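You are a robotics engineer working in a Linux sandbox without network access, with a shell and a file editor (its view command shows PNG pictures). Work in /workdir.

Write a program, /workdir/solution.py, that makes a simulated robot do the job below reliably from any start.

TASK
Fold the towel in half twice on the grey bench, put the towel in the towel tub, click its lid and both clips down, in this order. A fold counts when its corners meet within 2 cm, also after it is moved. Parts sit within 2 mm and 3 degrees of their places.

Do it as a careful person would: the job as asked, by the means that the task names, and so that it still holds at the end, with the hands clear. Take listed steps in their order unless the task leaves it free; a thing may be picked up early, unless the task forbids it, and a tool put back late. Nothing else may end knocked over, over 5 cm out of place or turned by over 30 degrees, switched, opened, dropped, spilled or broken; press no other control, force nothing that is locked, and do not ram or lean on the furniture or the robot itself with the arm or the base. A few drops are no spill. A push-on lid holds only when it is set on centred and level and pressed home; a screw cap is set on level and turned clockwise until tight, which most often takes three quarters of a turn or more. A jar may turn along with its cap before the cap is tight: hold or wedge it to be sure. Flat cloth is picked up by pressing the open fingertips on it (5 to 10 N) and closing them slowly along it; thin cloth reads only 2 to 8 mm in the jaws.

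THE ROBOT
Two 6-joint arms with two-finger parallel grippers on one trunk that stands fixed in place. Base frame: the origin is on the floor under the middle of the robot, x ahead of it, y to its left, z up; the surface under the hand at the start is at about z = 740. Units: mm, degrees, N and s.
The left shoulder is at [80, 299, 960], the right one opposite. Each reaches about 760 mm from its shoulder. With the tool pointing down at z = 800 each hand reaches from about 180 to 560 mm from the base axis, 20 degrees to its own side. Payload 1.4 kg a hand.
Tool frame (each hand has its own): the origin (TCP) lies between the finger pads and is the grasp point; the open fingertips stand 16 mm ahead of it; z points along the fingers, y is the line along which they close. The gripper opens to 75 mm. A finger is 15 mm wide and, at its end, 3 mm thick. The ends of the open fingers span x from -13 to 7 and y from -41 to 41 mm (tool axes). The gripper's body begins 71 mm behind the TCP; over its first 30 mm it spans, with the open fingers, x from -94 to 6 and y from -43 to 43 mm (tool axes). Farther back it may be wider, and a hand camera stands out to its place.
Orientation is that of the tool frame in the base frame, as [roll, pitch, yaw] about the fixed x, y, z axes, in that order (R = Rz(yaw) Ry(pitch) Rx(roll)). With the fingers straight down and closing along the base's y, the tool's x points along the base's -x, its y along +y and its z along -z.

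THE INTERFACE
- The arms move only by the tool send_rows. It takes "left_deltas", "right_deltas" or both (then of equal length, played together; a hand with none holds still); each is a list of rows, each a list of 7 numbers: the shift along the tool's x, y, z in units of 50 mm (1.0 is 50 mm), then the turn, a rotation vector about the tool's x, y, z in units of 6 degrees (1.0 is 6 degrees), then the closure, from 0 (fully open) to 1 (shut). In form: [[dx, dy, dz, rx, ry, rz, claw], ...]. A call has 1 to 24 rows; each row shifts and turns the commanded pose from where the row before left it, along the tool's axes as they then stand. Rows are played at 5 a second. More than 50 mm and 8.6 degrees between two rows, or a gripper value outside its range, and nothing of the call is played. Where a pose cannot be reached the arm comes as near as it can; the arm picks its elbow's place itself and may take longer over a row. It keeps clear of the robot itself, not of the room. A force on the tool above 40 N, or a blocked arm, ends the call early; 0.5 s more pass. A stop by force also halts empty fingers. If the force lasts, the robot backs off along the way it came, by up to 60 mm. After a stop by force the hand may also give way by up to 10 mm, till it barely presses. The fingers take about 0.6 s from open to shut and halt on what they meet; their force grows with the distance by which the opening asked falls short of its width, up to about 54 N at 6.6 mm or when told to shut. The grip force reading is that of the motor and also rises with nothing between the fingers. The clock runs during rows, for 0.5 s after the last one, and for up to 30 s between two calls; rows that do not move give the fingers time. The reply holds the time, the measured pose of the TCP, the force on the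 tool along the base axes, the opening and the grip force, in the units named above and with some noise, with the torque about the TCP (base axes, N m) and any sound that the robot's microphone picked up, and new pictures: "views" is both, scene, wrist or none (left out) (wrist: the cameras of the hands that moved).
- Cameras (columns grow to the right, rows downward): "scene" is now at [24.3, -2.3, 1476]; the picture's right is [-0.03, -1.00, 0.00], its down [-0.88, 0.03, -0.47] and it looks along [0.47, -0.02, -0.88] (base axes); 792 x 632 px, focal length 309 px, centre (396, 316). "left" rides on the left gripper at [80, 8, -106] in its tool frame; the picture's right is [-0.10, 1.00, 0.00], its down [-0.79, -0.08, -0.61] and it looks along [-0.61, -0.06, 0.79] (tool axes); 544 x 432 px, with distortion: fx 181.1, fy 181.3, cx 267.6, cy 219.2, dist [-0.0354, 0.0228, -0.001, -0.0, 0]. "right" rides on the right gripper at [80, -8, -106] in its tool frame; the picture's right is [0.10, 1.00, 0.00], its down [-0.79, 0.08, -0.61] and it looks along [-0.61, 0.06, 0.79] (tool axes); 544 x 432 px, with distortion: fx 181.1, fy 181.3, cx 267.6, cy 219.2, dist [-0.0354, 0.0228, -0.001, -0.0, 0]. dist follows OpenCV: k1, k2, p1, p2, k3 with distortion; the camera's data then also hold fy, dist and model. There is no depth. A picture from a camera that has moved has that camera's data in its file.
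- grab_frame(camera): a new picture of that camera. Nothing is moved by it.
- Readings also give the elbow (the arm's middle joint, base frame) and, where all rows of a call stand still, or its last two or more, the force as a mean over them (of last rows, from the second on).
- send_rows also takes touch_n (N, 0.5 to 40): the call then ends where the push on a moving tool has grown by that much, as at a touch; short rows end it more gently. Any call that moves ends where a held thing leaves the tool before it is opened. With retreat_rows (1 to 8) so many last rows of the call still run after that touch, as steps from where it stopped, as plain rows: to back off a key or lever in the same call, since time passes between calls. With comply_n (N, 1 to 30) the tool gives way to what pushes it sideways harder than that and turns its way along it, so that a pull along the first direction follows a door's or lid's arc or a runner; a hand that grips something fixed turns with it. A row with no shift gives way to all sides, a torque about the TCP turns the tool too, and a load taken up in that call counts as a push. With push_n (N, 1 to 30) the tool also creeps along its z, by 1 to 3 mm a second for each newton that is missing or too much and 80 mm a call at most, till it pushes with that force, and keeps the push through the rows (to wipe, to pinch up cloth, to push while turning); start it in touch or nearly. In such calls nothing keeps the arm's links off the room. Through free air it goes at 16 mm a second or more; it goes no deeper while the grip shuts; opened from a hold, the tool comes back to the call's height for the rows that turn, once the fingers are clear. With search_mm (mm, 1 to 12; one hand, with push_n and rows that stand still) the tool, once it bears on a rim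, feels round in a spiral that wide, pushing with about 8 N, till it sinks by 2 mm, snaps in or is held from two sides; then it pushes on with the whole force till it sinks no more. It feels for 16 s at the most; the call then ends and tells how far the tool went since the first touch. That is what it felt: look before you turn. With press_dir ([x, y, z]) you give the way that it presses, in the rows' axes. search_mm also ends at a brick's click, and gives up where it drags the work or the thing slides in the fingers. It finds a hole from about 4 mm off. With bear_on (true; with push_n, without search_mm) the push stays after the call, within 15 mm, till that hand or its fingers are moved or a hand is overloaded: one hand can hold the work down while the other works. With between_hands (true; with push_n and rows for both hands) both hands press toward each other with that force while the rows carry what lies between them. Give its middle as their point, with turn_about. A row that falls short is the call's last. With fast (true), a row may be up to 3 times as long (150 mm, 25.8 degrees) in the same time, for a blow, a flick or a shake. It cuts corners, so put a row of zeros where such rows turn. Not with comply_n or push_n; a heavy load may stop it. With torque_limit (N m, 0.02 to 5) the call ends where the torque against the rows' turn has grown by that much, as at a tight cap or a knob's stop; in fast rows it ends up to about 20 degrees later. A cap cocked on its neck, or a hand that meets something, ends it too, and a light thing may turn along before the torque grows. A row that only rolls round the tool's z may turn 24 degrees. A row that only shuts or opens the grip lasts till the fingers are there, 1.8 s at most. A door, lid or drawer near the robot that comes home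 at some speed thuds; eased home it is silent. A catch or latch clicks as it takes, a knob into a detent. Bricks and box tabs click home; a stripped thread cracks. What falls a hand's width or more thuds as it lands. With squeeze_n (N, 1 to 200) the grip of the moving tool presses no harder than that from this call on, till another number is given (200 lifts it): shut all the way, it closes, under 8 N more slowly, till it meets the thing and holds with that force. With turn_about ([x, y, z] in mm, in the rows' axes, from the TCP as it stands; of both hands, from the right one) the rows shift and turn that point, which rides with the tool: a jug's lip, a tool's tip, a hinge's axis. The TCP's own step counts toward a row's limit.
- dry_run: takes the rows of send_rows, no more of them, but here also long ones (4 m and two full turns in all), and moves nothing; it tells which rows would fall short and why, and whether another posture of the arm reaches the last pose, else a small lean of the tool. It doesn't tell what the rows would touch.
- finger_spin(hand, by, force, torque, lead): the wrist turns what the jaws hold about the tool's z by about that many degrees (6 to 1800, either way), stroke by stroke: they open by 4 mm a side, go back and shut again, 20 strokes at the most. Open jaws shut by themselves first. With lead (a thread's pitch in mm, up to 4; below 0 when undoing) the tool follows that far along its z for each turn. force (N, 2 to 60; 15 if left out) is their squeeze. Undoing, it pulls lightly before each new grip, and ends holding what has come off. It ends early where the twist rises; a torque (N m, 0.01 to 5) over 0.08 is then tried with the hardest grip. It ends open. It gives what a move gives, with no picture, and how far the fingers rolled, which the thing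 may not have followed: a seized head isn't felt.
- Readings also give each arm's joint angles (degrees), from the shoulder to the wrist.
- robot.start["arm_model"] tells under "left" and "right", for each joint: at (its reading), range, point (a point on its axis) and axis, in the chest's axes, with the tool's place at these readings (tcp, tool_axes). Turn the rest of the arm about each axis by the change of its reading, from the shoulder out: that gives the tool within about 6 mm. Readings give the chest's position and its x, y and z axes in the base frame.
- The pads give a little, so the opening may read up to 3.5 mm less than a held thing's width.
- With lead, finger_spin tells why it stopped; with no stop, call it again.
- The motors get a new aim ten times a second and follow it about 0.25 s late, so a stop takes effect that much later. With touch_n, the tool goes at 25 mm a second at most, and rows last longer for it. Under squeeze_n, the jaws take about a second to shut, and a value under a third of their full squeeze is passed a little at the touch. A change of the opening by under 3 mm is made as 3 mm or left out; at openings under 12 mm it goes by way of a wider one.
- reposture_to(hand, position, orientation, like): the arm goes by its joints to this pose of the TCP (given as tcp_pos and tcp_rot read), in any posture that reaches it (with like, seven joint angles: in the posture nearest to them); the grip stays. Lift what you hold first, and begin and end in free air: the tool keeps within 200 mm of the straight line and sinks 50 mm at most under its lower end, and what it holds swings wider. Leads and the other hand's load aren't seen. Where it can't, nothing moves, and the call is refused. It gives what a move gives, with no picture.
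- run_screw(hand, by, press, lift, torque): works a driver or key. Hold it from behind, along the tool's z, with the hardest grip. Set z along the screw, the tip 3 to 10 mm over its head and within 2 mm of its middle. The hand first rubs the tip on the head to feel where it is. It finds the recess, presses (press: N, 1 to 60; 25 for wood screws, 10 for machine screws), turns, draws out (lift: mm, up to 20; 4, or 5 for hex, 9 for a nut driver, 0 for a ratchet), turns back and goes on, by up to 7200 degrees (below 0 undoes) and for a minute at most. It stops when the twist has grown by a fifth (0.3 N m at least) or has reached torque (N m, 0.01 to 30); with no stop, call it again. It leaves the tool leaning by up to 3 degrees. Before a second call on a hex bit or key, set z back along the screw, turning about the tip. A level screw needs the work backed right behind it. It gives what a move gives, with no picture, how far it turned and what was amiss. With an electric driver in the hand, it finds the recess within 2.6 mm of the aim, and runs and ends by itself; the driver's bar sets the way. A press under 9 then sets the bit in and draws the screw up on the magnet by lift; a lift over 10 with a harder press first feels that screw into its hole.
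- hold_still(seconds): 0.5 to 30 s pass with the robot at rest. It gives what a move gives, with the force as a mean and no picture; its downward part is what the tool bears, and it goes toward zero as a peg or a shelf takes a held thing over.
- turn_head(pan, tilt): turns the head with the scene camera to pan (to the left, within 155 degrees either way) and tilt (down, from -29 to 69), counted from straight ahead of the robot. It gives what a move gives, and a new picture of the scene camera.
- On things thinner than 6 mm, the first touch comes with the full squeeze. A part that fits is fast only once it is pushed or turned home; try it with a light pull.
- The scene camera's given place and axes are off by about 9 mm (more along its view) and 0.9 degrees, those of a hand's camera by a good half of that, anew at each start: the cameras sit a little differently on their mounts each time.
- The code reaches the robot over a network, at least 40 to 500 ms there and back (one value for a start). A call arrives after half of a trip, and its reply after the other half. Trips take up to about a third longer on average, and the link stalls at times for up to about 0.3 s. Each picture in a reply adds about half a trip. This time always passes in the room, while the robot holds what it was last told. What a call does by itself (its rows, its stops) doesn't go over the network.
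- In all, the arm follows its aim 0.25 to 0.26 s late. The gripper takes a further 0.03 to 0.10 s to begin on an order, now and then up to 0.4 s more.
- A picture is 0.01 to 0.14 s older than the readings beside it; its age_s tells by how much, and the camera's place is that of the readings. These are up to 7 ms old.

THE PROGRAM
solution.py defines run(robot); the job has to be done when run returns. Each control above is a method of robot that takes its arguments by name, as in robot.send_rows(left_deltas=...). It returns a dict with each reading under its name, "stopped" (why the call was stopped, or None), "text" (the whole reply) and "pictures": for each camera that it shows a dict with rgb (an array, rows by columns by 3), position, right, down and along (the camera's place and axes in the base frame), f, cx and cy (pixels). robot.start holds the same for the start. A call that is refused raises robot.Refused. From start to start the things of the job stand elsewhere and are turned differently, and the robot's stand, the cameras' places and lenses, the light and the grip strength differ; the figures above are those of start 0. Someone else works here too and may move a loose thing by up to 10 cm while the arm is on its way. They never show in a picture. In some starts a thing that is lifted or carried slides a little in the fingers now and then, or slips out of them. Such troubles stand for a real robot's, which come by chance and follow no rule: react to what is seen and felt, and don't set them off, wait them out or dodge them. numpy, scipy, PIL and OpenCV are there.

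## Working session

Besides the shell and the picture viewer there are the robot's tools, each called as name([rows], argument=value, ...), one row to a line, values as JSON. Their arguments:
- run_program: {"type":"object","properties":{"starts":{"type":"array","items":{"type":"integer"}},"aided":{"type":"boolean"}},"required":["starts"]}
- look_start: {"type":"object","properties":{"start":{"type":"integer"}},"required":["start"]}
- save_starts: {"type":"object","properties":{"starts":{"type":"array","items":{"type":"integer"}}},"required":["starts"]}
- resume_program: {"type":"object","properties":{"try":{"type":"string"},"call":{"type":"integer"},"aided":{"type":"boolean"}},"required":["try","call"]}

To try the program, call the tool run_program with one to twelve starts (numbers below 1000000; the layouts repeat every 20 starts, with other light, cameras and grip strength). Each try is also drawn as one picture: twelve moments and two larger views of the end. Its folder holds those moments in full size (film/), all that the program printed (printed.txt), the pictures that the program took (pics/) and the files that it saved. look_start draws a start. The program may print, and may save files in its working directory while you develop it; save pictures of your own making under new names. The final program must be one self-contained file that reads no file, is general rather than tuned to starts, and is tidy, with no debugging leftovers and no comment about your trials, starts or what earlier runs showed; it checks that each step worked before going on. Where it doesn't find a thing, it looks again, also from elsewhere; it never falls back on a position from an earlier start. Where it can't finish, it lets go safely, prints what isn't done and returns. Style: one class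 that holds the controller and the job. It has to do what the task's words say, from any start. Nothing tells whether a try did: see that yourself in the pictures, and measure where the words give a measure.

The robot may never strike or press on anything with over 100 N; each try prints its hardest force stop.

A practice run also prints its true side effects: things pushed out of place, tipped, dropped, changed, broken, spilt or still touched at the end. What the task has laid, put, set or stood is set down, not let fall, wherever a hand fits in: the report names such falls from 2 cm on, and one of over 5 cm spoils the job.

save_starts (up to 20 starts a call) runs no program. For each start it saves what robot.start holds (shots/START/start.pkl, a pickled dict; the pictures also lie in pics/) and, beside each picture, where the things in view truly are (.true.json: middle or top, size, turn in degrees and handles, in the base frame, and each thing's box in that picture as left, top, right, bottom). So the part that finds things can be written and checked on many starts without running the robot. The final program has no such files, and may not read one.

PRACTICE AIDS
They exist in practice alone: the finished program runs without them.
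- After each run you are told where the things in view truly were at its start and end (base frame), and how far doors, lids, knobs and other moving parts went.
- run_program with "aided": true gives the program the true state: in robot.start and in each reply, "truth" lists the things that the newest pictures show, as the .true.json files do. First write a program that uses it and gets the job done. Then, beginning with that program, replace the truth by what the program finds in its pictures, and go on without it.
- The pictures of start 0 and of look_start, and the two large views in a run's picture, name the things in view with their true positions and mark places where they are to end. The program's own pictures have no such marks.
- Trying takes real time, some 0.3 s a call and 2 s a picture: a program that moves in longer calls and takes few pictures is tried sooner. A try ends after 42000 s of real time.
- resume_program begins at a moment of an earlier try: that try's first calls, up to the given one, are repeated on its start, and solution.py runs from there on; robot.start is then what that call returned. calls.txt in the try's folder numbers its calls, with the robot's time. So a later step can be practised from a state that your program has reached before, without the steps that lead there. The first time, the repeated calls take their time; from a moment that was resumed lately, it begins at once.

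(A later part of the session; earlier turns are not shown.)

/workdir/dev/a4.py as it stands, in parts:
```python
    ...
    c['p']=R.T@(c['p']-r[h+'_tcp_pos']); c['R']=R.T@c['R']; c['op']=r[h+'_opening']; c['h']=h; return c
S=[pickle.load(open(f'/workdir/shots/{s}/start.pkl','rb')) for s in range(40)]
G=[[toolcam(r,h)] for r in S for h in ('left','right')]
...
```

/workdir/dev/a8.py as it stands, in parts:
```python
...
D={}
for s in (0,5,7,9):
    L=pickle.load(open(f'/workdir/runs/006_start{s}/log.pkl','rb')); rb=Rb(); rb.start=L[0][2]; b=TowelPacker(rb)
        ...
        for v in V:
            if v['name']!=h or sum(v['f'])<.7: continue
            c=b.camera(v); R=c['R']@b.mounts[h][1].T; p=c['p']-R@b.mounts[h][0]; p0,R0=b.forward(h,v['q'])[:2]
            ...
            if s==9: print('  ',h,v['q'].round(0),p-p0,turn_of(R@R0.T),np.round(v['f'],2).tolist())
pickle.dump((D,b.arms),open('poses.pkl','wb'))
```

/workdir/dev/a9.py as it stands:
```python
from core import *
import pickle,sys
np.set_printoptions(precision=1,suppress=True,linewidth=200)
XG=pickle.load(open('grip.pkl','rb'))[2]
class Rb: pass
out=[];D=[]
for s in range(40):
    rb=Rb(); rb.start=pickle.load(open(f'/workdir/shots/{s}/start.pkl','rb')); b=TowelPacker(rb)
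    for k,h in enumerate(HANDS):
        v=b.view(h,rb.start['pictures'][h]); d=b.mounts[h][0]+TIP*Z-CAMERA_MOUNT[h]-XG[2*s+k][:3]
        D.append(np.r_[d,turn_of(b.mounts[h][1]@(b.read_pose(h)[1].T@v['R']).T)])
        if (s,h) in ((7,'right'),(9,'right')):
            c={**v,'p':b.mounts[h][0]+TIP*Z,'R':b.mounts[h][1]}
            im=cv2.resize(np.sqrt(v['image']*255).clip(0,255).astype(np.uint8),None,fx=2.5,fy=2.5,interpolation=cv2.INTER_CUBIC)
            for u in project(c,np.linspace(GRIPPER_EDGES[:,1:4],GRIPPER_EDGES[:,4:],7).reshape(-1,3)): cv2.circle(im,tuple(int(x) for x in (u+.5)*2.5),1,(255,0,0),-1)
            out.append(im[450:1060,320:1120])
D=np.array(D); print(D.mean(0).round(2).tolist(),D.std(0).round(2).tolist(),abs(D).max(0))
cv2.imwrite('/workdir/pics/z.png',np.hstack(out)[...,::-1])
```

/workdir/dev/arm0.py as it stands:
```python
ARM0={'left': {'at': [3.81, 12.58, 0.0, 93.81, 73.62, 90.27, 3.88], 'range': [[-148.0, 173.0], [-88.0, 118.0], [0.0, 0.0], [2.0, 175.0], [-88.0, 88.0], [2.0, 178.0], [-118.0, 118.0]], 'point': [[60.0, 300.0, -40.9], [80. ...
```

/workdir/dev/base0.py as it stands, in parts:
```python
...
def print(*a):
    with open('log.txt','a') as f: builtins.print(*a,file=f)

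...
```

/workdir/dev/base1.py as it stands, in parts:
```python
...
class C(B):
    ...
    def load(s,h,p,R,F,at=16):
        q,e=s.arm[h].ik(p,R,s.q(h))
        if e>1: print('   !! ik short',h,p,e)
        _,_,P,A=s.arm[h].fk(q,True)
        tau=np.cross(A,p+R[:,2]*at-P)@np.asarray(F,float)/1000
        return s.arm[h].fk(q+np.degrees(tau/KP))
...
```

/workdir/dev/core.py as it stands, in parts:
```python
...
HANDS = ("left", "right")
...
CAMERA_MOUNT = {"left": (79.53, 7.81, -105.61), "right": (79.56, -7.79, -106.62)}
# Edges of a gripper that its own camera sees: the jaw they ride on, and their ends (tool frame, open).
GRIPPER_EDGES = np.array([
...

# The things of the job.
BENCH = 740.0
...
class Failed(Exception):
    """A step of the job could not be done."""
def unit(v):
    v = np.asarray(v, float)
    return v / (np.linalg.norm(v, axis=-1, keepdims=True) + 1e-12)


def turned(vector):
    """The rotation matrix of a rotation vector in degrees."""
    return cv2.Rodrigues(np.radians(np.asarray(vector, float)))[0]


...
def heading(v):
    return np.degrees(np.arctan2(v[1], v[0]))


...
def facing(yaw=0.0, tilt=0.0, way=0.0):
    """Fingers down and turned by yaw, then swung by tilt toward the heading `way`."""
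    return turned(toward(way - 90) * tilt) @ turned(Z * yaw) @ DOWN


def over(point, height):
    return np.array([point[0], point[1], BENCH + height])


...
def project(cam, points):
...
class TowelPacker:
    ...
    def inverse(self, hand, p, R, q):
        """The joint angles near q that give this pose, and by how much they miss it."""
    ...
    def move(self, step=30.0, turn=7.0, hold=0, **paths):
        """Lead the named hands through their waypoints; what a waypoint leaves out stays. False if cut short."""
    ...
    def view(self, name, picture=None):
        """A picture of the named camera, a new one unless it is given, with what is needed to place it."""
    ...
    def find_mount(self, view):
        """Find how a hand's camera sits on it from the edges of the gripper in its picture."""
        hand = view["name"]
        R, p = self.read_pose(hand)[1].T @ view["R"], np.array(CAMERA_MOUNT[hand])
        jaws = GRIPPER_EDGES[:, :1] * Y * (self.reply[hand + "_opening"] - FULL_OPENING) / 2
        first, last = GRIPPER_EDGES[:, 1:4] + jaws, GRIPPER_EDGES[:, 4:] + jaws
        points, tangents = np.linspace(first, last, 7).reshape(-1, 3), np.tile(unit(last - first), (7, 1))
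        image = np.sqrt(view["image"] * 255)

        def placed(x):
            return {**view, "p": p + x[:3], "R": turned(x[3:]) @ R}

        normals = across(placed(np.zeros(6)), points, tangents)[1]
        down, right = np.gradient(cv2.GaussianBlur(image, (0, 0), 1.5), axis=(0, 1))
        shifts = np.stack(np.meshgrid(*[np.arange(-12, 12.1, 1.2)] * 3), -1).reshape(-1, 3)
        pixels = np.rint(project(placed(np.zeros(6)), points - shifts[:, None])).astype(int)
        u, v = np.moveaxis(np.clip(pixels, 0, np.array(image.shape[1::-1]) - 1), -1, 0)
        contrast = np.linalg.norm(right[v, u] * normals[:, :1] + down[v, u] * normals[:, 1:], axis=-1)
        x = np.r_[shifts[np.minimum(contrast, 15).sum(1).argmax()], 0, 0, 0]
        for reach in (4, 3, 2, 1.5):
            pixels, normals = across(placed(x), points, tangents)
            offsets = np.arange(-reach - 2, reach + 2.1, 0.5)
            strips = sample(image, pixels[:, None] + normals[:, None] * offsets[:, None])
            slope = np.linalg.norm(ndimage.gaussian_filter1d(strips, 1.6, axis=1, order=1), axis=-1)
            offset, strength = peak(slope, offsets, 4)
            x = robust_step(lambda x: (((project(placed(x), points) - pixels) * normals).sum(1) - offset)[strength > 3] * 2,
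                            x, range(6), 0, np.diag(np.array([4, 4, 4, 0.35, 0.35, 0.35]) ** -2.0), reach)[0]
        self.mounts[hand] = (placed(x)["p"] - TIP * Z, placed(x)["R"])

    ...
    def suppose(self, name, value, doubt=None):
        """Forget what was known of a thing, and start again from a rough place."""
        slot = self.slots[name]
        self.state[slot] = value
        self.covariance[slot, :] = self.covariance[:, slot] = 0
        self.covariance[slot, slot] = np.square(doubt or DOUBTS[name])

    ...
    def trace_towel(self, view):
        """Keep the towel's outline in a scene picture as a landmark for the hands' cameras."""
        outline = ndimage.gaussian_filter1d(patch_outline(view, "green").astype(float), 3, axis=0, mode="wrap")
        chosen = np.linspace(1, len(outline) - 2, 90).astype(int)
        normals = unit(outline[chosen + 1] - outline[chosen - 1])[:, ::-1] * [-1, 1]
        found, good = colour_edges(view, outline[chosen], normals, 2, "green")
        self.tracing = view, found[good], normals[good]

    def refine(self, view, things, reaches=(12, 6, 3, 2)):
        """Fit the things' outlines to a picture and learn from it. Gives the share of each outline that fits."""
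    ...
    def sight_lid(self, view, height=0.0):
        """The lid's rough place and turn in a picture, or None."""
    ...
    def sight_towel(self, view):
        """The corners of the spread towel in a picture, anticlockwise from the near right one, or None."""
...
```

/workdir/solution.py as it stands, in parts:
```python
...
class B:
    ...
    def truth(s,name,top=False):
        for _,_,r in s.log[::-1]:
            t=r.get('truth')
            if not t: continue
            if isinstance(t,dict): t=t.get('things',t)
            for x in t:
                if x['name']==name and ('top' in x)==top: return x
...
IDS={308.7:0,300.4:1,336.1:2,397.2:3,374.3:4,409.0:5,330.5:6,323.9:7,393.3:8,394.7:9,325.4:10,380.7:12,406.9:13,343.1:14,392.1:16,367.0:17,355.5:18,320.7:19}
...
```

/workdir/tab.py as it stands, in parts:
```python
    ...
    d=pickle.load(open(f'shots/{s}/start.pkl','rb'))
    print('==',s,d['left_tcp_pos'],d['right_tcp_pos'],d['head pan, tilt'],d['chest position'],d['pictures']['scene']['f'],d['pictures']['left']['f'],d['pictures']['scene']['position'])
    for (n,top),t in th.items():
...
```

View /workdir/pics/z.png

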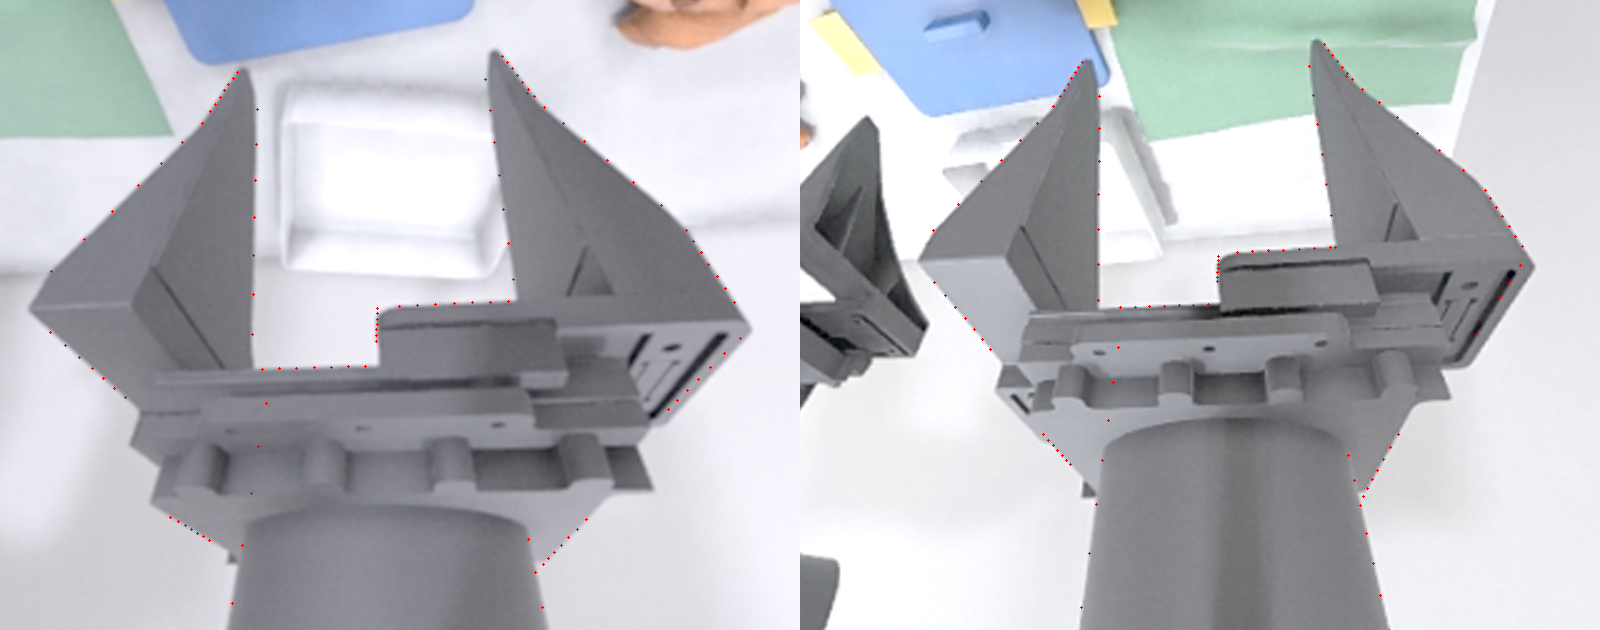

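```bash
cd /workdir/dev; python3 - <<'E'
s=open('core.py').read()
a=s.index('# Edges of a gripper'); b=s.index('# The things of the job')
s=s[:a]+'''# Edges of the left gripper that its camera sees: the jaw they ride on, and their ends (tool frame, open).
GRIPPER_EDGES = np.array([
    (-1, 6.4, -44.4, -10.8, 6.4, -62.2, -54.0), (-1, -8.0, -37.4, 12.0, -53.7, -39.9, -39.5),
    (-1, 6.2, -40.4, 12.9, 6.2, -43.7, -5.5), (-1, -1.9, -62.2, -62.0, -36.4, -62.4, -61.8),
    (1, 6.2, 43.0, -7.1, 6.0, 59.1, -45.8), (1, -4.9, 37.3, 15.6, -45.5, 39.3, -30.1),
    (1, 6.1, 40.8, 11.7, 6.1, 44.4, -8.8), (1, 4.7, 61.7, -50.8, 4.2, 62.2, -64.6),
    (1, 6.9, 24.9, -64.0, 6.8, 6.5, -64.0), (0, -0.7, -17.9, -70.4, -0.9, 0.0, -70.4),
    (0, -22.7, -36.9, -85.7, -44.8, -36.9, -85.7), (0, -28.5, 36.8, -85.8, -70.0, 37.0, -85.6)])

'''+s[b:]
s=s.replace("first, last = GRIPPER_EDGES[:, 1:4] + jaws, GRIPPER_EDGES[:, 4:] + jaws",'''mirror = (1, 1, 1) if hand == "left" else (1, -1, 1)
        first, last = (GRIPPER_EDGES[:, 1:4] + jaws) * mirror, (GRIPPER_EDGES[:, 4:] + jaws) * mirror''').replace("np.arange(-12, 12.1, 1.2)","np.arange(-14.4, 14.5, 1.2)")
open('core.py','w').write(s)
s=open('a9.py').read(); s=s.replace("XG[2*s+k][:3]","XG[2*s+k][:3]*[1,1-2*k,1]"); open('a9.py','w').write(s)
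E
python3 a9.py; python3 a6.py | grep -v '^   [137] '
```

```text
[-0.05, -0.03, -0.05, -0.01, 0.03, -0.07] [0.06, 0.38, 0.23, 0.24, 0.31, 0.2] [0.4 0.9 2.  0.7 0.9 0.5]
0 [0.8 1. ] [7.6 6.  0.5] [11.6  5.1  8.7  8.3  5.2  3.5  8.8  0.1]
   left 3.5/0.8(74,63) 1.8/0.5(50,44) 2.0/0.2(33,39) 2.1/0.3(63,66) 2.9/0.3(51,58) 1.3/0.2(49,65) 2.0/0.2(25,25) 1.7/0.2(0,13) 0.8/0.2(52,0) 1.4/0.2(39,0) 0.8/0.2(36,0) 3.4/0.4(4,77) 2.0/0.4(7,36) 0.7/0.1(49,43)
     [-0.4 -1.1  0.6  0.6  0.5 -1.   0.4  0.1  0.2  0.1] [0.24, 0.54, 0.52, 0.19, 0.12, 0.17, 0.31, 0.45, 0.31, 0.42]
   right 3.7/2.5(66,91) 1.8/0.2(23,52) 0.9/0.1(16,51) 1.6/0.5(42,56) 0.9/0.1(16,60) 1.0/0.2(54,55) 1.3/0.2(0,29) 0.8/0.1(31,33) 0.1/0.1(0,56) 0.4/0.1(0,35) 2.6/0.3(50,27) 0.2/0.0(0,37) 0.7/0.1(0,32) 0.6/0.1(23,52)
     [ 0.9 -0.7  0.1 -0.5  1.  -1.2  0.3  0.1  0.3  0. ] [0.21, 0.68, 0.79, 0.4, 0.14, 0.2, 0.31, 0.46, 0.32, 0.47]
  end [-3.8  3.7  0.5] [ 2.6  2.5 -1.2  7.5 -6.6  2.3 -1.7 -1.9] [  0.9  -0.  -17.3   0.1   0.1  -0.3] 0.11035919189453125
5 [0.8 1. ] [-11.2   2.8   0.2] [ -9.8  -3.   -9.8  -0.5 -12.5  -2.6 -10.3  -3.9]
   left 3.2/1.6(65,62) 2.9/0.3(50,38) 1.3/0.3(41,33) 0.8/0.3(49,48) 3.5/0.5(52,43) 1.5/0.4(50,53) 4.1/0.4(27,15) 1.5/0.2(0,7) 2.6/0.3(52,0) 2.8/0.4(36,0) 1.7/0.2(39,0) 3.9/0.6(7,74) 2.5/0.4(13,28) 0.5/0.1(49,38)
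     [-0.2  0.3 -0.9  0.8  0.2  1.4  0.  -0.   0.1  0.4] [0.22, 0.51, 0.52, 0.23, 0.12, 0.16, 0.32, 0.46, 0.31, 0.43]
   right 7.4/4.0(70,88) 1.7/0.3(29,56) 0.4/0.1(31,56) 1.6/0.2(34,56) 2.2/0.3(21,62) 0.6/0.2(58,59) 1.6/0.2(0,29) 2.4/0.4(34,33) 2.2/0.3(0,56) 2.3/0.4(0,39) 5.0/0.6(56,40) 2.0/0.4(0,41) 1.3/0.2(0,32) 0.4/0.1(29,56)
     [ 0.4 -1.2  0.3  0.   2.  -3.2  0.5  0.1  0.2  0.1] [0.19, 0.63, 0.74, 0.38, 0.15, 0.19, 0.3, 0.47, 0.34, 0.47]
  end [ 2.2  0.3 -0.2] [ 0.6 -3.1 -1.2 -1.8 -1.5 -5.6  2.3 -5.3] [  5.9 -11.    7.4   0.1  -0.4   0.6] 0.11149334907531738
7 [0.8 1. ] [ 6.5 -1.2  0.2] [11.1 -5.5  5.7 -4.2  6.7 -5.3 10.8 -4.8]
   left 12.7/3.2(75,78) 0.5/0.2(45,40) 2.3/0.3(31,36) 1.8/0.2(63,62) 1.7/0.2(52,48) 1.1/0.2(35,58) 2.1/0.3(22,21) 0.7/0.1(0,9) 1.0/0.2(50,2) 1.4/0.3(38,0) 1.1/0.3(39,0) 3.4/0.3(2,76) 2.7/0.3(5,39) 1.2/0.2(42,41)
     [ 0.  -1.1 -0.1 -2.4  0.3  0.3  0.7  0.   0.1  0.2] [0.24, 0.55, 0.57, 0.24, 0.14, 0.19, 0.27, 0.46, 0.3, 0.43]
   right 7.4/4.1(74,92) 1.7/0.2(33,54) 1.2/0.1(23,52) 2.1/0.2(37,54) 1.5/0.2(22,58) 0.6/0.1(58,48) 1.5/0.3(0,34) 1.6/0.3(34,32) 0.9/0.1(0,64) 0.9/0.2(0,41) 3.3/0.3(59,26) 1.0/0.2(0,46) 0.5/0.1(0,36) 0.6/0.1(34,53)
     [-0.3 -0.6 -0.7 -1.4 -0.3 -3.7  0.4  0.1  0.1  0.1] [0.23, 0.68, 0.77, 0.4, 0.13, 0.19, 0.32, 0.46, 0.33, 0.46]
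  end [11.2  0.1 -0.4] [11.5 -1.6  4.2 -2.1  8.9 -5.1 14.5 -2.3] [-1.3 -4.8  5.6  0.3 -0.2  0.6] 0.10018634796142578
9 [0.8 1. ] [-6.5  6.3  0.3] [-4.3  1.6 -5.4  2.3 -9.8  1.7 -4.9 -0.1]
   left 12.1/3.1(76,74) 8.5/1.4(52,45) 0.8/0.2(50,47) 0.8/0.2(61,60) 0.8/0.3(62,81) 2.6/0.3(48,53) 0.5/0.1(36,46) 1.2/0.1(24,37) 2.0/0.3(55,0) 2.4/0.3(41,0) 1.7/0.3(39,0) 3.1/0.4(16,80) 1.1/0.4(16,88) 1.9/0.3(31,85)
     [-1.6  0.1 -0.4  3.4  0.   1.6  0.2  0.1  0.3  0.1] [0.28, 0.58, 0.58, 0.22, 0.1, 0.17, 0.36, 0.46, 0.33, 0.44]
   right 11.5/7.1(60,82) 13.3/2.6(10,56) 5.0/1.2(16,53) 0.4/0.0(0,0) 0.6/0.1(0,1) 21.6/2.8(40,57) 13.0/1.9(25,28) 6.9/1.0(17,22) 0.6/0.1(0,14) 5.3/0.8(0,30) 1.8/0.3(23,47) 5.7/1.0(0,41) 2.1/0.4(0,30) 0.2/0.0(0,0)
     [ 2.  -2.5  5.9 -6.9  0.1 -4.6 -1.9  0.5 -0.8  0.4] [0.23, 0.68, 0.84, 0.45, 0.15, 0.21, 0.33, 0.47, 0.35, 0.47]
  end [-13.5   7.6   1.3] [  1.7   3.   -3.   12.5 -14.4   9.2  -9.    0.3] [10.2 -1.   4.2  0.5 -1.1 -0.9] 0.08219218254089355
```

```bash
cd /workdir/dev; python3 - <<'E'
s=open('a8.py').read()
s=s.replace("for s in (0,5,7,9):","out=[]\nfor s in (9,):").replace("or sum(v['f'])<.7","or h=='left'")
s=s.replace("pickle.dump((D","""            P=np.vstack([getattr(b,n+'_edges')(c,np.r_[b.state,v['play']],2)[0](np.r_[b.state,v['play']]) for n in ('lid','towel')]); im=v['image'].clip(0,255).astype(np.uint8)
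            for u in project(c,P).clip(-99,999): cv2.circle(im,tuple(int(x) for x in u+.5),1,(255,0,0),-1)
            out.append(im[:300])
cv2.imwrite('/workdir/pics/z.png',np.vstack([np.hstack(out[:3]),np.hstack(out[3:6])])[...,::-1])
pickle.dump((D""")
exec(s)
E
```

```text
9 left [-0.3 -3.7  7.3] [-0.3 -3.6  7.3]
9 right [1.8 3.8 7.6] [ 1.8 -4.1  7.6]
   towel [-0.8 -4.5 -1.4 -5.6 -4.1 -6.   0.4 -6.1] [ 4.2 -1.   1.3  0.8  0.2  0.3]
   towel [ 2.4 -4.6  1.  -4.1 -4.1 -4.6  1.9 -5.4] [ 3.5 -9.2  2.4  0.3  0.2  0.1]
   right [45. 20. 85. 76. 90. 45.] [-7.3  4.1  0.3] [ 3.3 -3.7  5.8] [0.62, 0.77]
   right [24. 55. 29. 88. 94. 29.] [10.6  4.9 26.5] [ 1.9 -5.9  5.9] [0.17, 0.57]
   right [24. 56. 28. 88. 94. 29.] [13.5  5.  23.6] [ 2.  -6.1  5.7] [0.18, 0.56]
   right [24. 57. 25. 88. 94. 27.] [-0.2 -1.9  6.6] [-0.1 -1.5  5.6] [0.2, 0.58]
   right [26. 58. 26. 88. 93. 21.] [2.3 1.8 6.8] [ 0.2 -2.2  5.5] [0.25, 0.6]
   right [ 30.  39.  66.  54.  78. -27.] [3.3 2.4 6.4] [ 0.3 -4.9  4.8] [0.43, 0.58]
   right [28. 68. 16. 69. 92.  3.] [16.8 10.4 42.7] [ 1.  -7.9  4.8] [0.25, 0.29]
   right [28. 65. 17. 66. 92.  3.] [14.4  8.  43.2] [ 0.7 -7.8  4.6] [0.18, 0.22]
   right [16. 46. 64. 75. 91. 75.] [-8.8  0.1 -2.8] [ 0.1 -1.1  5. ] [0.0, 0.56]
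   right [ 17.  42.  71.  76. 110. 108.] [1.  4.5 5. ] [ 0.8 -2.   4.6] [0.0, 0.39]
   right [ 41.  72.  14.  82. 103.  40.] [11.3 15.7 27. ] [ 2.8 -4.8  5.2] [0.23, 0.49]
   right [ 9. 63. 25. 88. 90. 27.] [15.9 -0.4 28. ] [ 0.3 -6.9  5.3] [0.0, 0.46]
   right [ 9. 68. 20. 88. 90. 25.] [10.8 -3.2 26.2] [ 0.3 -5.1  5. ] [0.0, 0.43]
   right [14. 65. 21. 88. 91. 26.] [-1.7 -4.1  6.3] [-0.  -0.7  4.7] [0.0, 0.47]
```

View /workdir/pics/z.png

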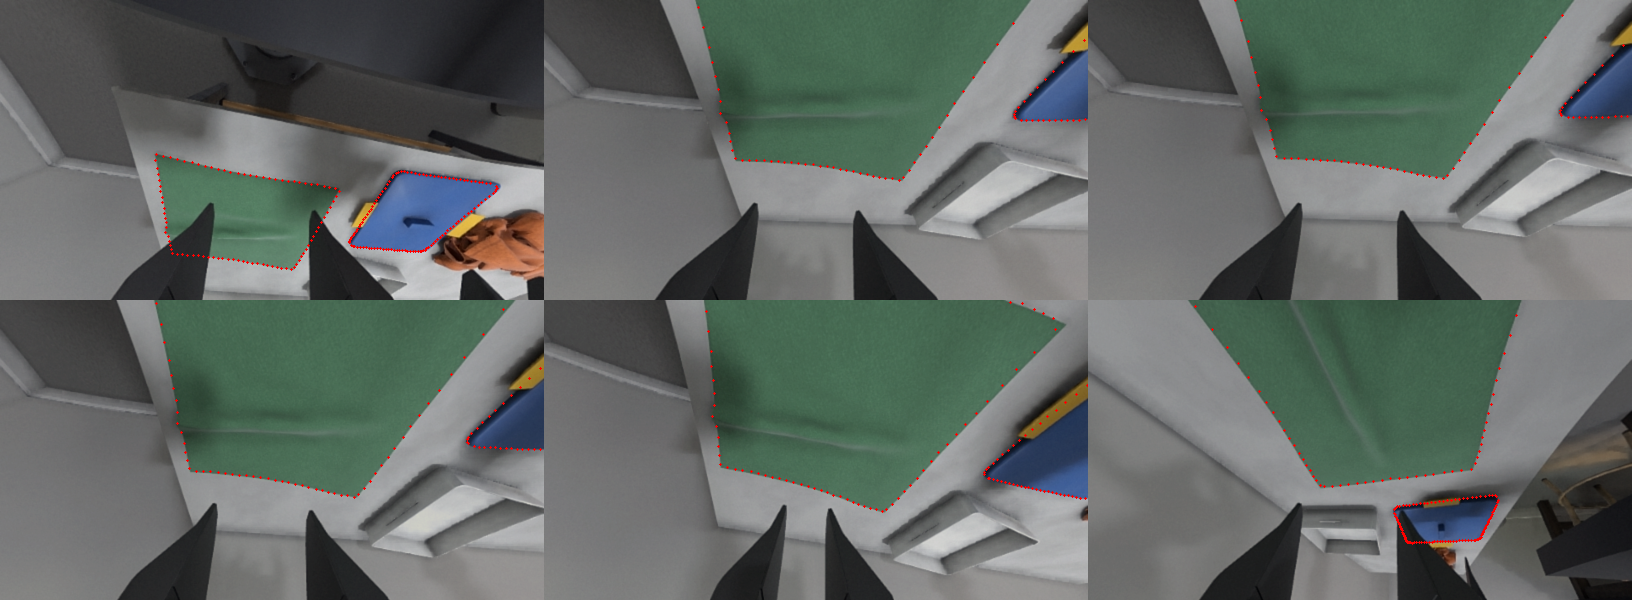

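```bash
cd /workdir/dev; python3 - <<'E'
import pickle,numpy as np
np.set_printoptions(precision=0,suppress=True,linewidth=200)
L=pickle.load(open(f'/workdir/runs/006_start9/log.pkl','rb'))
for t,c,r in L:
    if 'right' in r['pictures']: print(r['t'],r['right_joint angles'],np.array(r['right_tcp_pos']),c['right'][0],r['pictures']['right']['age_s'],[l[:70] for l in r['text'].split('\n') if not l.startswith(('left_','right_','chest','t:','head')) and 'joints allow' not in l])
print(L[0][2]['arm_model']['right']['range'])
E
```

```text
0.0 [45.3, 19.6, 0.0, 84.8, 76.2, 90.1, 45.3] [268. -46. 966.] [268. -46. 966.] 0.104 []
3.2 [-52.2, 22.0, 0.0, 78.0, 79.7, 90.1, -1.9] [ 260. -560.  981.] [ 260. -560.  980.] 0.124 []
6.3 [23.7, 55.2, 0.0, 29.1, 88.3, 94.0, 29.3] [ 484. -103.  950.] [517. -39. 950.] 0.119 ['right hand out of reach, approached as far as the arm can: row 12 (row']
7.2 [23.8, 55.8, 0.0, 28.0, 88.1, 94.0, 29.3] [ 487. -100.  951.] [547. -39. 900.] 0.125 ['right hand out of reach, approached as far as the arm can: row 1 (row ']
8.6 [24.4, 57.1, 0.0, 25.4, 88.9, 93.8, 27.5] [488. -96. 951.] [507.  21. 900.] 0.122 ['right hand out of reach, approached as far as the arm can: row 1 (row ']
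9.7 [25.7, 57.7, 0.0, 26.2, 88.1, 93.1, 20.8] [484. -89. 943.] [477.  -9. 900.] 0.096 ['right hand out of reach, approached as far as the arm can: row 2 (row ']
12.4 [30.2, 39.0, 0.0, 66.1, 54.4, 77.8, -27.2] [472. -42. 920.] [477. -39. 930.] 0.097 []
14.5 [27.6, 67.9, 0.0, 16.6, 68.3, 92.2, 3.0] [570. -38. 908.] [637. -39. 900.] 0.106 ['right hand out of reach, approached as far as the arm can: row 7 (row ']
15.8 [27.7, 65.8, 0.0, 16.6, 66.2, 92.1, 3.4] [578. -32. 932.] [577.  61. 850.] 0.127 ['right hand out of reach, approached as far as the arm can: row 1 (row ', 'stops so far: 1', 'stopped in row 2 (right hand): the arm was blocked; the commanded pose']
18.9 [15.7, 45.7, 0.0, 63.5, 75.1, 90.7, 75.5] [ 464. -144.  881.] [ 477. -139.  900.] 0.106 ['stops so far: 1']
20.7 [16.8, 42.0, 0.0, 70.5, 75.6, 109.6, 108.0] [ 471. -193.  873.] [ 477. -189.  880.] 0.094 ['stops so far: 1']
23.6 [40.7, 70.9, 0.0, 16.6, 80.9, 102.7, 39.5] [466.  37. 873.] [477. 161. 900.] 0.096 ['right hand out of reach, approached as far as the arm can: row 11 (row', 'stops so far: 1']
27.8 [9.3, 62.9, 0.0, 25.0, 87.8, 89.9, 26.7] [ 527. -204.  906.] [ 527. -239.  900.] 0.101 ['right hand out of reach, approached as far as the arm can: row 15 (row', 'stops so far: 1']
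29.1 [9.4, 68.1, 0.0, 18.8, 89.5, 90.3, 25.3] [ 532. -204.  889.] [ 627. -189.  900.] 0.118 ['right hand out of reach, approached as far as the arm can: row 1 (row ', 'stops so far: 1']
30.7 [13.5, 64.7, 0.0, 21.1, 88.0, 91.0, 25.8] [ 528. -171.  907.] [517. -39. 950.] 0.126 ['right hand out of reach, approached as far as the arm can: row 2 (row ', 'stops so far: 1']
[[-148.0, 173.0], [-88.0, 118.0], [0.0, 0.0], [2.0, 175.0], [-88.0, 88.0], [2.0, 178.0], [-118.0, 118.0]]
```

```bash
cd /workdir/dev; cat >> core.py <<'E'

    def reaches(self, hand, p, R):
        q, miss = self.inverse(hand, p, R, np.array([0, 30, 80, 60, 90, 0.0]))
        return miss < 0.5 and q[2] > 28 and abs(q[3]) < 80 and 15 < q[4] < 165 and abs(q[5]) < 110

    def leaning(self, hand, points, yaw, way, least=0):
        """The least lean toward `way` with which the hand reaches all these points."""
        for tilt in range(least, 65, 5):
            if all(self.reaches(hand, p, facing(yaw, tilt, way)) for p in points):
                return tilt
        raise Failed(f"the {hand} hand cannot reach {np.round(points[0])}")

    def park(self, *hands):
        self.move(45, 8, **{hand: dict(p=np.array([260, 560 * side, 980.0]), R=facing(50 * side), force=np.zeros(3))
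                            for hand, side in zip(HANDS, (1, -1)) if hand in hands})
E
cat > exp.py <<'E'


import pickle,time,builtins,traceback
np.set_printoptions(precision=1,suppress=True,linewidth=200)
def print(*a):
    with open('log.txt','a') as f: builtins.print(*a,file=f)
class Rec:
    def __init__(s,r): s.r=r; s.start=dict(r.start); s.start.setdefault('arm_model',ARM0); s.Refused=r.Refused; s.log=[('start',{},s.start)]; s.truth={}; s.note(s.start)
    def note(s,r):
        for x in r.get('truth') or []:
            if 'top' not in x: s.truth[x['name']]=x
    def __getattr__(s,n):
        def f(**k):
            r=getattr(s.r,n)(**k); s.log.append((n,k,r)); s.note(r)
            e=[l[:160] for l in r['text'].split('\n') if not l.startswith(('left_','right_','chest','t:','head','stops so')) and 'joints allow' not in l]
            if e and n!='grab_frame': print('   >>',len(s.log)-1,e)
            return r
        return f
class Exp(TowelPacker):
    def __init__(s,robot):
        super().__init__(Rec(robot)); s.t0=time.time(); s.snaps={}
    def n(s): return '#%d t%.0f r%.0f'%(len(s.robot.log)-1,s.reply['t'],time.time()-s.t0)
    def snap(s,tag): s.snaps[tag]=(len(s.robot.log)-1,pickle.dumps({k:v for k,v in s.__dict__.items() if k not in('robot','reply','snaps','tracing','t0')})); print('SNAP',tag,s.n())
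    def corners(s): return np.array(s.robot.truth['towel']['own_corners'])
    def tw(s,tag):
        if 'towel' not in s.robot.truth: return
        t=s.robot.truth['towel']; c=s.corners(); d=lambda i,j:int(np.linalg.norm(c[i]-c[j]))
        print('TW',s.n(),tag,c.astype(int).tolist(),'d01,32,03,12:',d(0,1),d(3,2),d(0,3),d(1,2),'top',t['top_z'],t['lies_open'],'op',s.reply['left_opening'],s.reply['right_opening'])
    def pic(s,*cams):
        for c in cams: s.robot.grab_frame(camera=c)
    def save(s): pickle.dump((s.robot.log,s.snaps),open('log.pkl','wb'))
def run(robot):
    b=Exp(robot)
    try: main(b)
    except Exception: print(traceback.format_exc())
    finally: b.save()
E
python3 - <<'E'
import pickle
d={}
for s in range(40):
    r=pickle.load(open(f'/workdir/shots/{s}/start.pkl','rb')); d[s]=(r['pictures']['scene']['f'],*r['head pan, tilt'])
open('ids.py','w').write('IDS=%r\ndef which(b):\n    r=b.robot.start; return min(IDS,key=lambda s:np.abs(np.subtract(IDS[s],(r["pictures"]["scene"]["f"],*r["head pan, tilt"]))).sum())\n'%d)
E
cat > mk.sh <<'E'
cd /workdir/dev; cat core.py exp.py arm0.py ids.py $@ > ../solution.py; python3 -m py_compile ../solution.py; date
E
cat > e5.py <<'E'
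O=np.zeros(3)
def survey(b):
    V=[b.view(h,b.robot.start['pictures'][h]) for h in HANDS]
    b.park(*HANDS); v=b.view('scene'); b.suppose('lid',b.sight_lid(v)); b.trace_towel(v); b.refine(v,('lid',),(4,2,2))
    for w in V: print(b.refine(w,('lid','towel'),(40,25,15,8,4,2)))
    return v
def pinch(b,g,R,op,force=7):
    hs=list(g)
    b.move(15,**{h:dict(p=g[h]+Z*8,R=R[h],opening=op) for h in hs})
    b.move(5,**{h:[dict(p=g[h]),dict(force=-Z*force)] for h in hs})
    n=int(np.ceil(op/6.5))
    b.move(hold=1,**{h:[dict(p=g[h]+Z*.3*(i%2),opening=x) for i,x in enumerate(np.linspace(op,0,n+1))][1:] for h in hs}); b.tw('pinch')
def main(b):
    sid=which(b)
    op,ins,d,op2,f2={0:(50,30,1,50,7),1:(50,30,-1,70,7),4:(70,30,1,70,10),6:(70,60,-1,50,10),7:(50,60,1,60,5),8:(60,45,-1,60,14)}[sid]
    v=survey(b)
    def spots():
        c=np.c_[b.sight_towel(v),np.full(4,741.)]; u=unit(c[1]-c[0]+c[2]-c[3]); w=np.cross(Z,u)
        return {'right':(c[0]+c[1])/2+u*10+w*ins,'left':(c[2]+c[3])/2+u*2-w*ins},u,w
    g,u,w=spots(); a=heading(u); S={'left':-1,'right':1}
    T={h:b.leaning(h,[g[h],g[h]+Z*90],a+90*S[h],a+90*S[h]) for h in HANDS}; print(T)
    R={h:facing(a+90*S[h],T[h],a+90*S[h]) for h in HANDS}
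    b.move(45,8,**{h:dict(p=np.array([330,-S[h]*330,950.]),R=facing(S[h]*20)) for h in HANDS})
    b.move(45,8,hold=1,**{h:dict(p=g[h]+Z*90,R=R[h],opening=op) for h in HANDS})
    for h in HANDS: print(b.refine(b.view(h),('lid','towel'),(25,15,8,4,2)))
    g,u,w=spots(); b.tw('before'); print(g)
    pinch(b,g,R,op); b.pic('right')
    L=150-op/2; x0=250 if d>0 else 490
    def at(x,z,t):
        o={}
        for h in HANDS:
            p=over((x,g[h][1]),z); Q=turned(-Y*t)
            o[h]=dict(p=p,force=O,R=next((Q@facing(90*S[h],k,90*S[h]) for k in range(T[h],60,5) if b.reaches(h,p,Q@facing(90*S[h],k,90*S[h]))),R[h]))
        return o
    def path(P): Q=[at(*p) for p in P]; return {h:[q[h] for q in Q] for h in HANDS}
    t=0 if d>0 else 25
    b.move(15,**{h:[dict(force=O),dict(p=g[h]+Z*90)] for h in HANDS}); b.tw('half')
    b.move(15,hold=3,**path([(x0,L+20,t)])); b.tw('hang'); b.pic('scene','right')
    b.move(12,**path([(x0+d*15,L+3,t),(x0+d*65,L-22,t)])); b.tw('touch')
    b.move(12,**path([(x0+d*(65+L-32),10,t),(x0+d*(65+L-15),8,t)])); b.tw('laid'); b.pic('right')
    b.move(**{h:dict(opening=30) for h in HANDS}); b.tw('open')
    b.move(10,**path([(x0+d*(65+L+15),16,t),(x0+d*(65+L+15),70,t)])); b.tw('fold1'); b.pic('right')
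    b.park('left')
    c=b.corners(); m=np.array(b.robot.truth['towel']['centre']); h='right'
    g={h:over(m,2)}; T=b.leaning(h,[g[h],g[h]+Z*180,g[h]+Y*140+Z*60],0,0); R={h:facing(0,T,0)}; print(T)
    b.move(40,8,right=dict(p=g[h]+Z*80,R=R[h],opening=op2)); b.pic('scene')
    pinch(b,g,R,op2,f2); b.pic('right')
    L=175-op2/2; y0=m[1]-110
    def at(y,z): return dict(p=over((m[0],y),z),force=O)
    b.move(15,right=[dict(force=O),at(m[1],100)]); b.tw('half'); b.pic('right')
    b.move(15,hold=3,right=at(y0,L+25)); b.tw('hang'); b.pic('scene','right')
    b.move(12,right=[at(y0+15,L+3),at(y0+65,L-22)]); b.tw('touch')
    b.move(12,right=[at(y0+65+L-32,12),at(y0+65+L-15,10)]); b.tw('laid'); b.pic('right')
    b.move(right=dict(opening=30)); b.tw('open')
    b.move(10,right=[at(y0+65+L+15,20),at(y0+65+L+15,70)]); b.tw('fold2'); b.pic('right')
    b.park('right'); b.pic('scene'); b.tw('end')
E
sh mk.sh e5.py
```

```text
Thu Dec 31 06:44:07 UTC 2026
```

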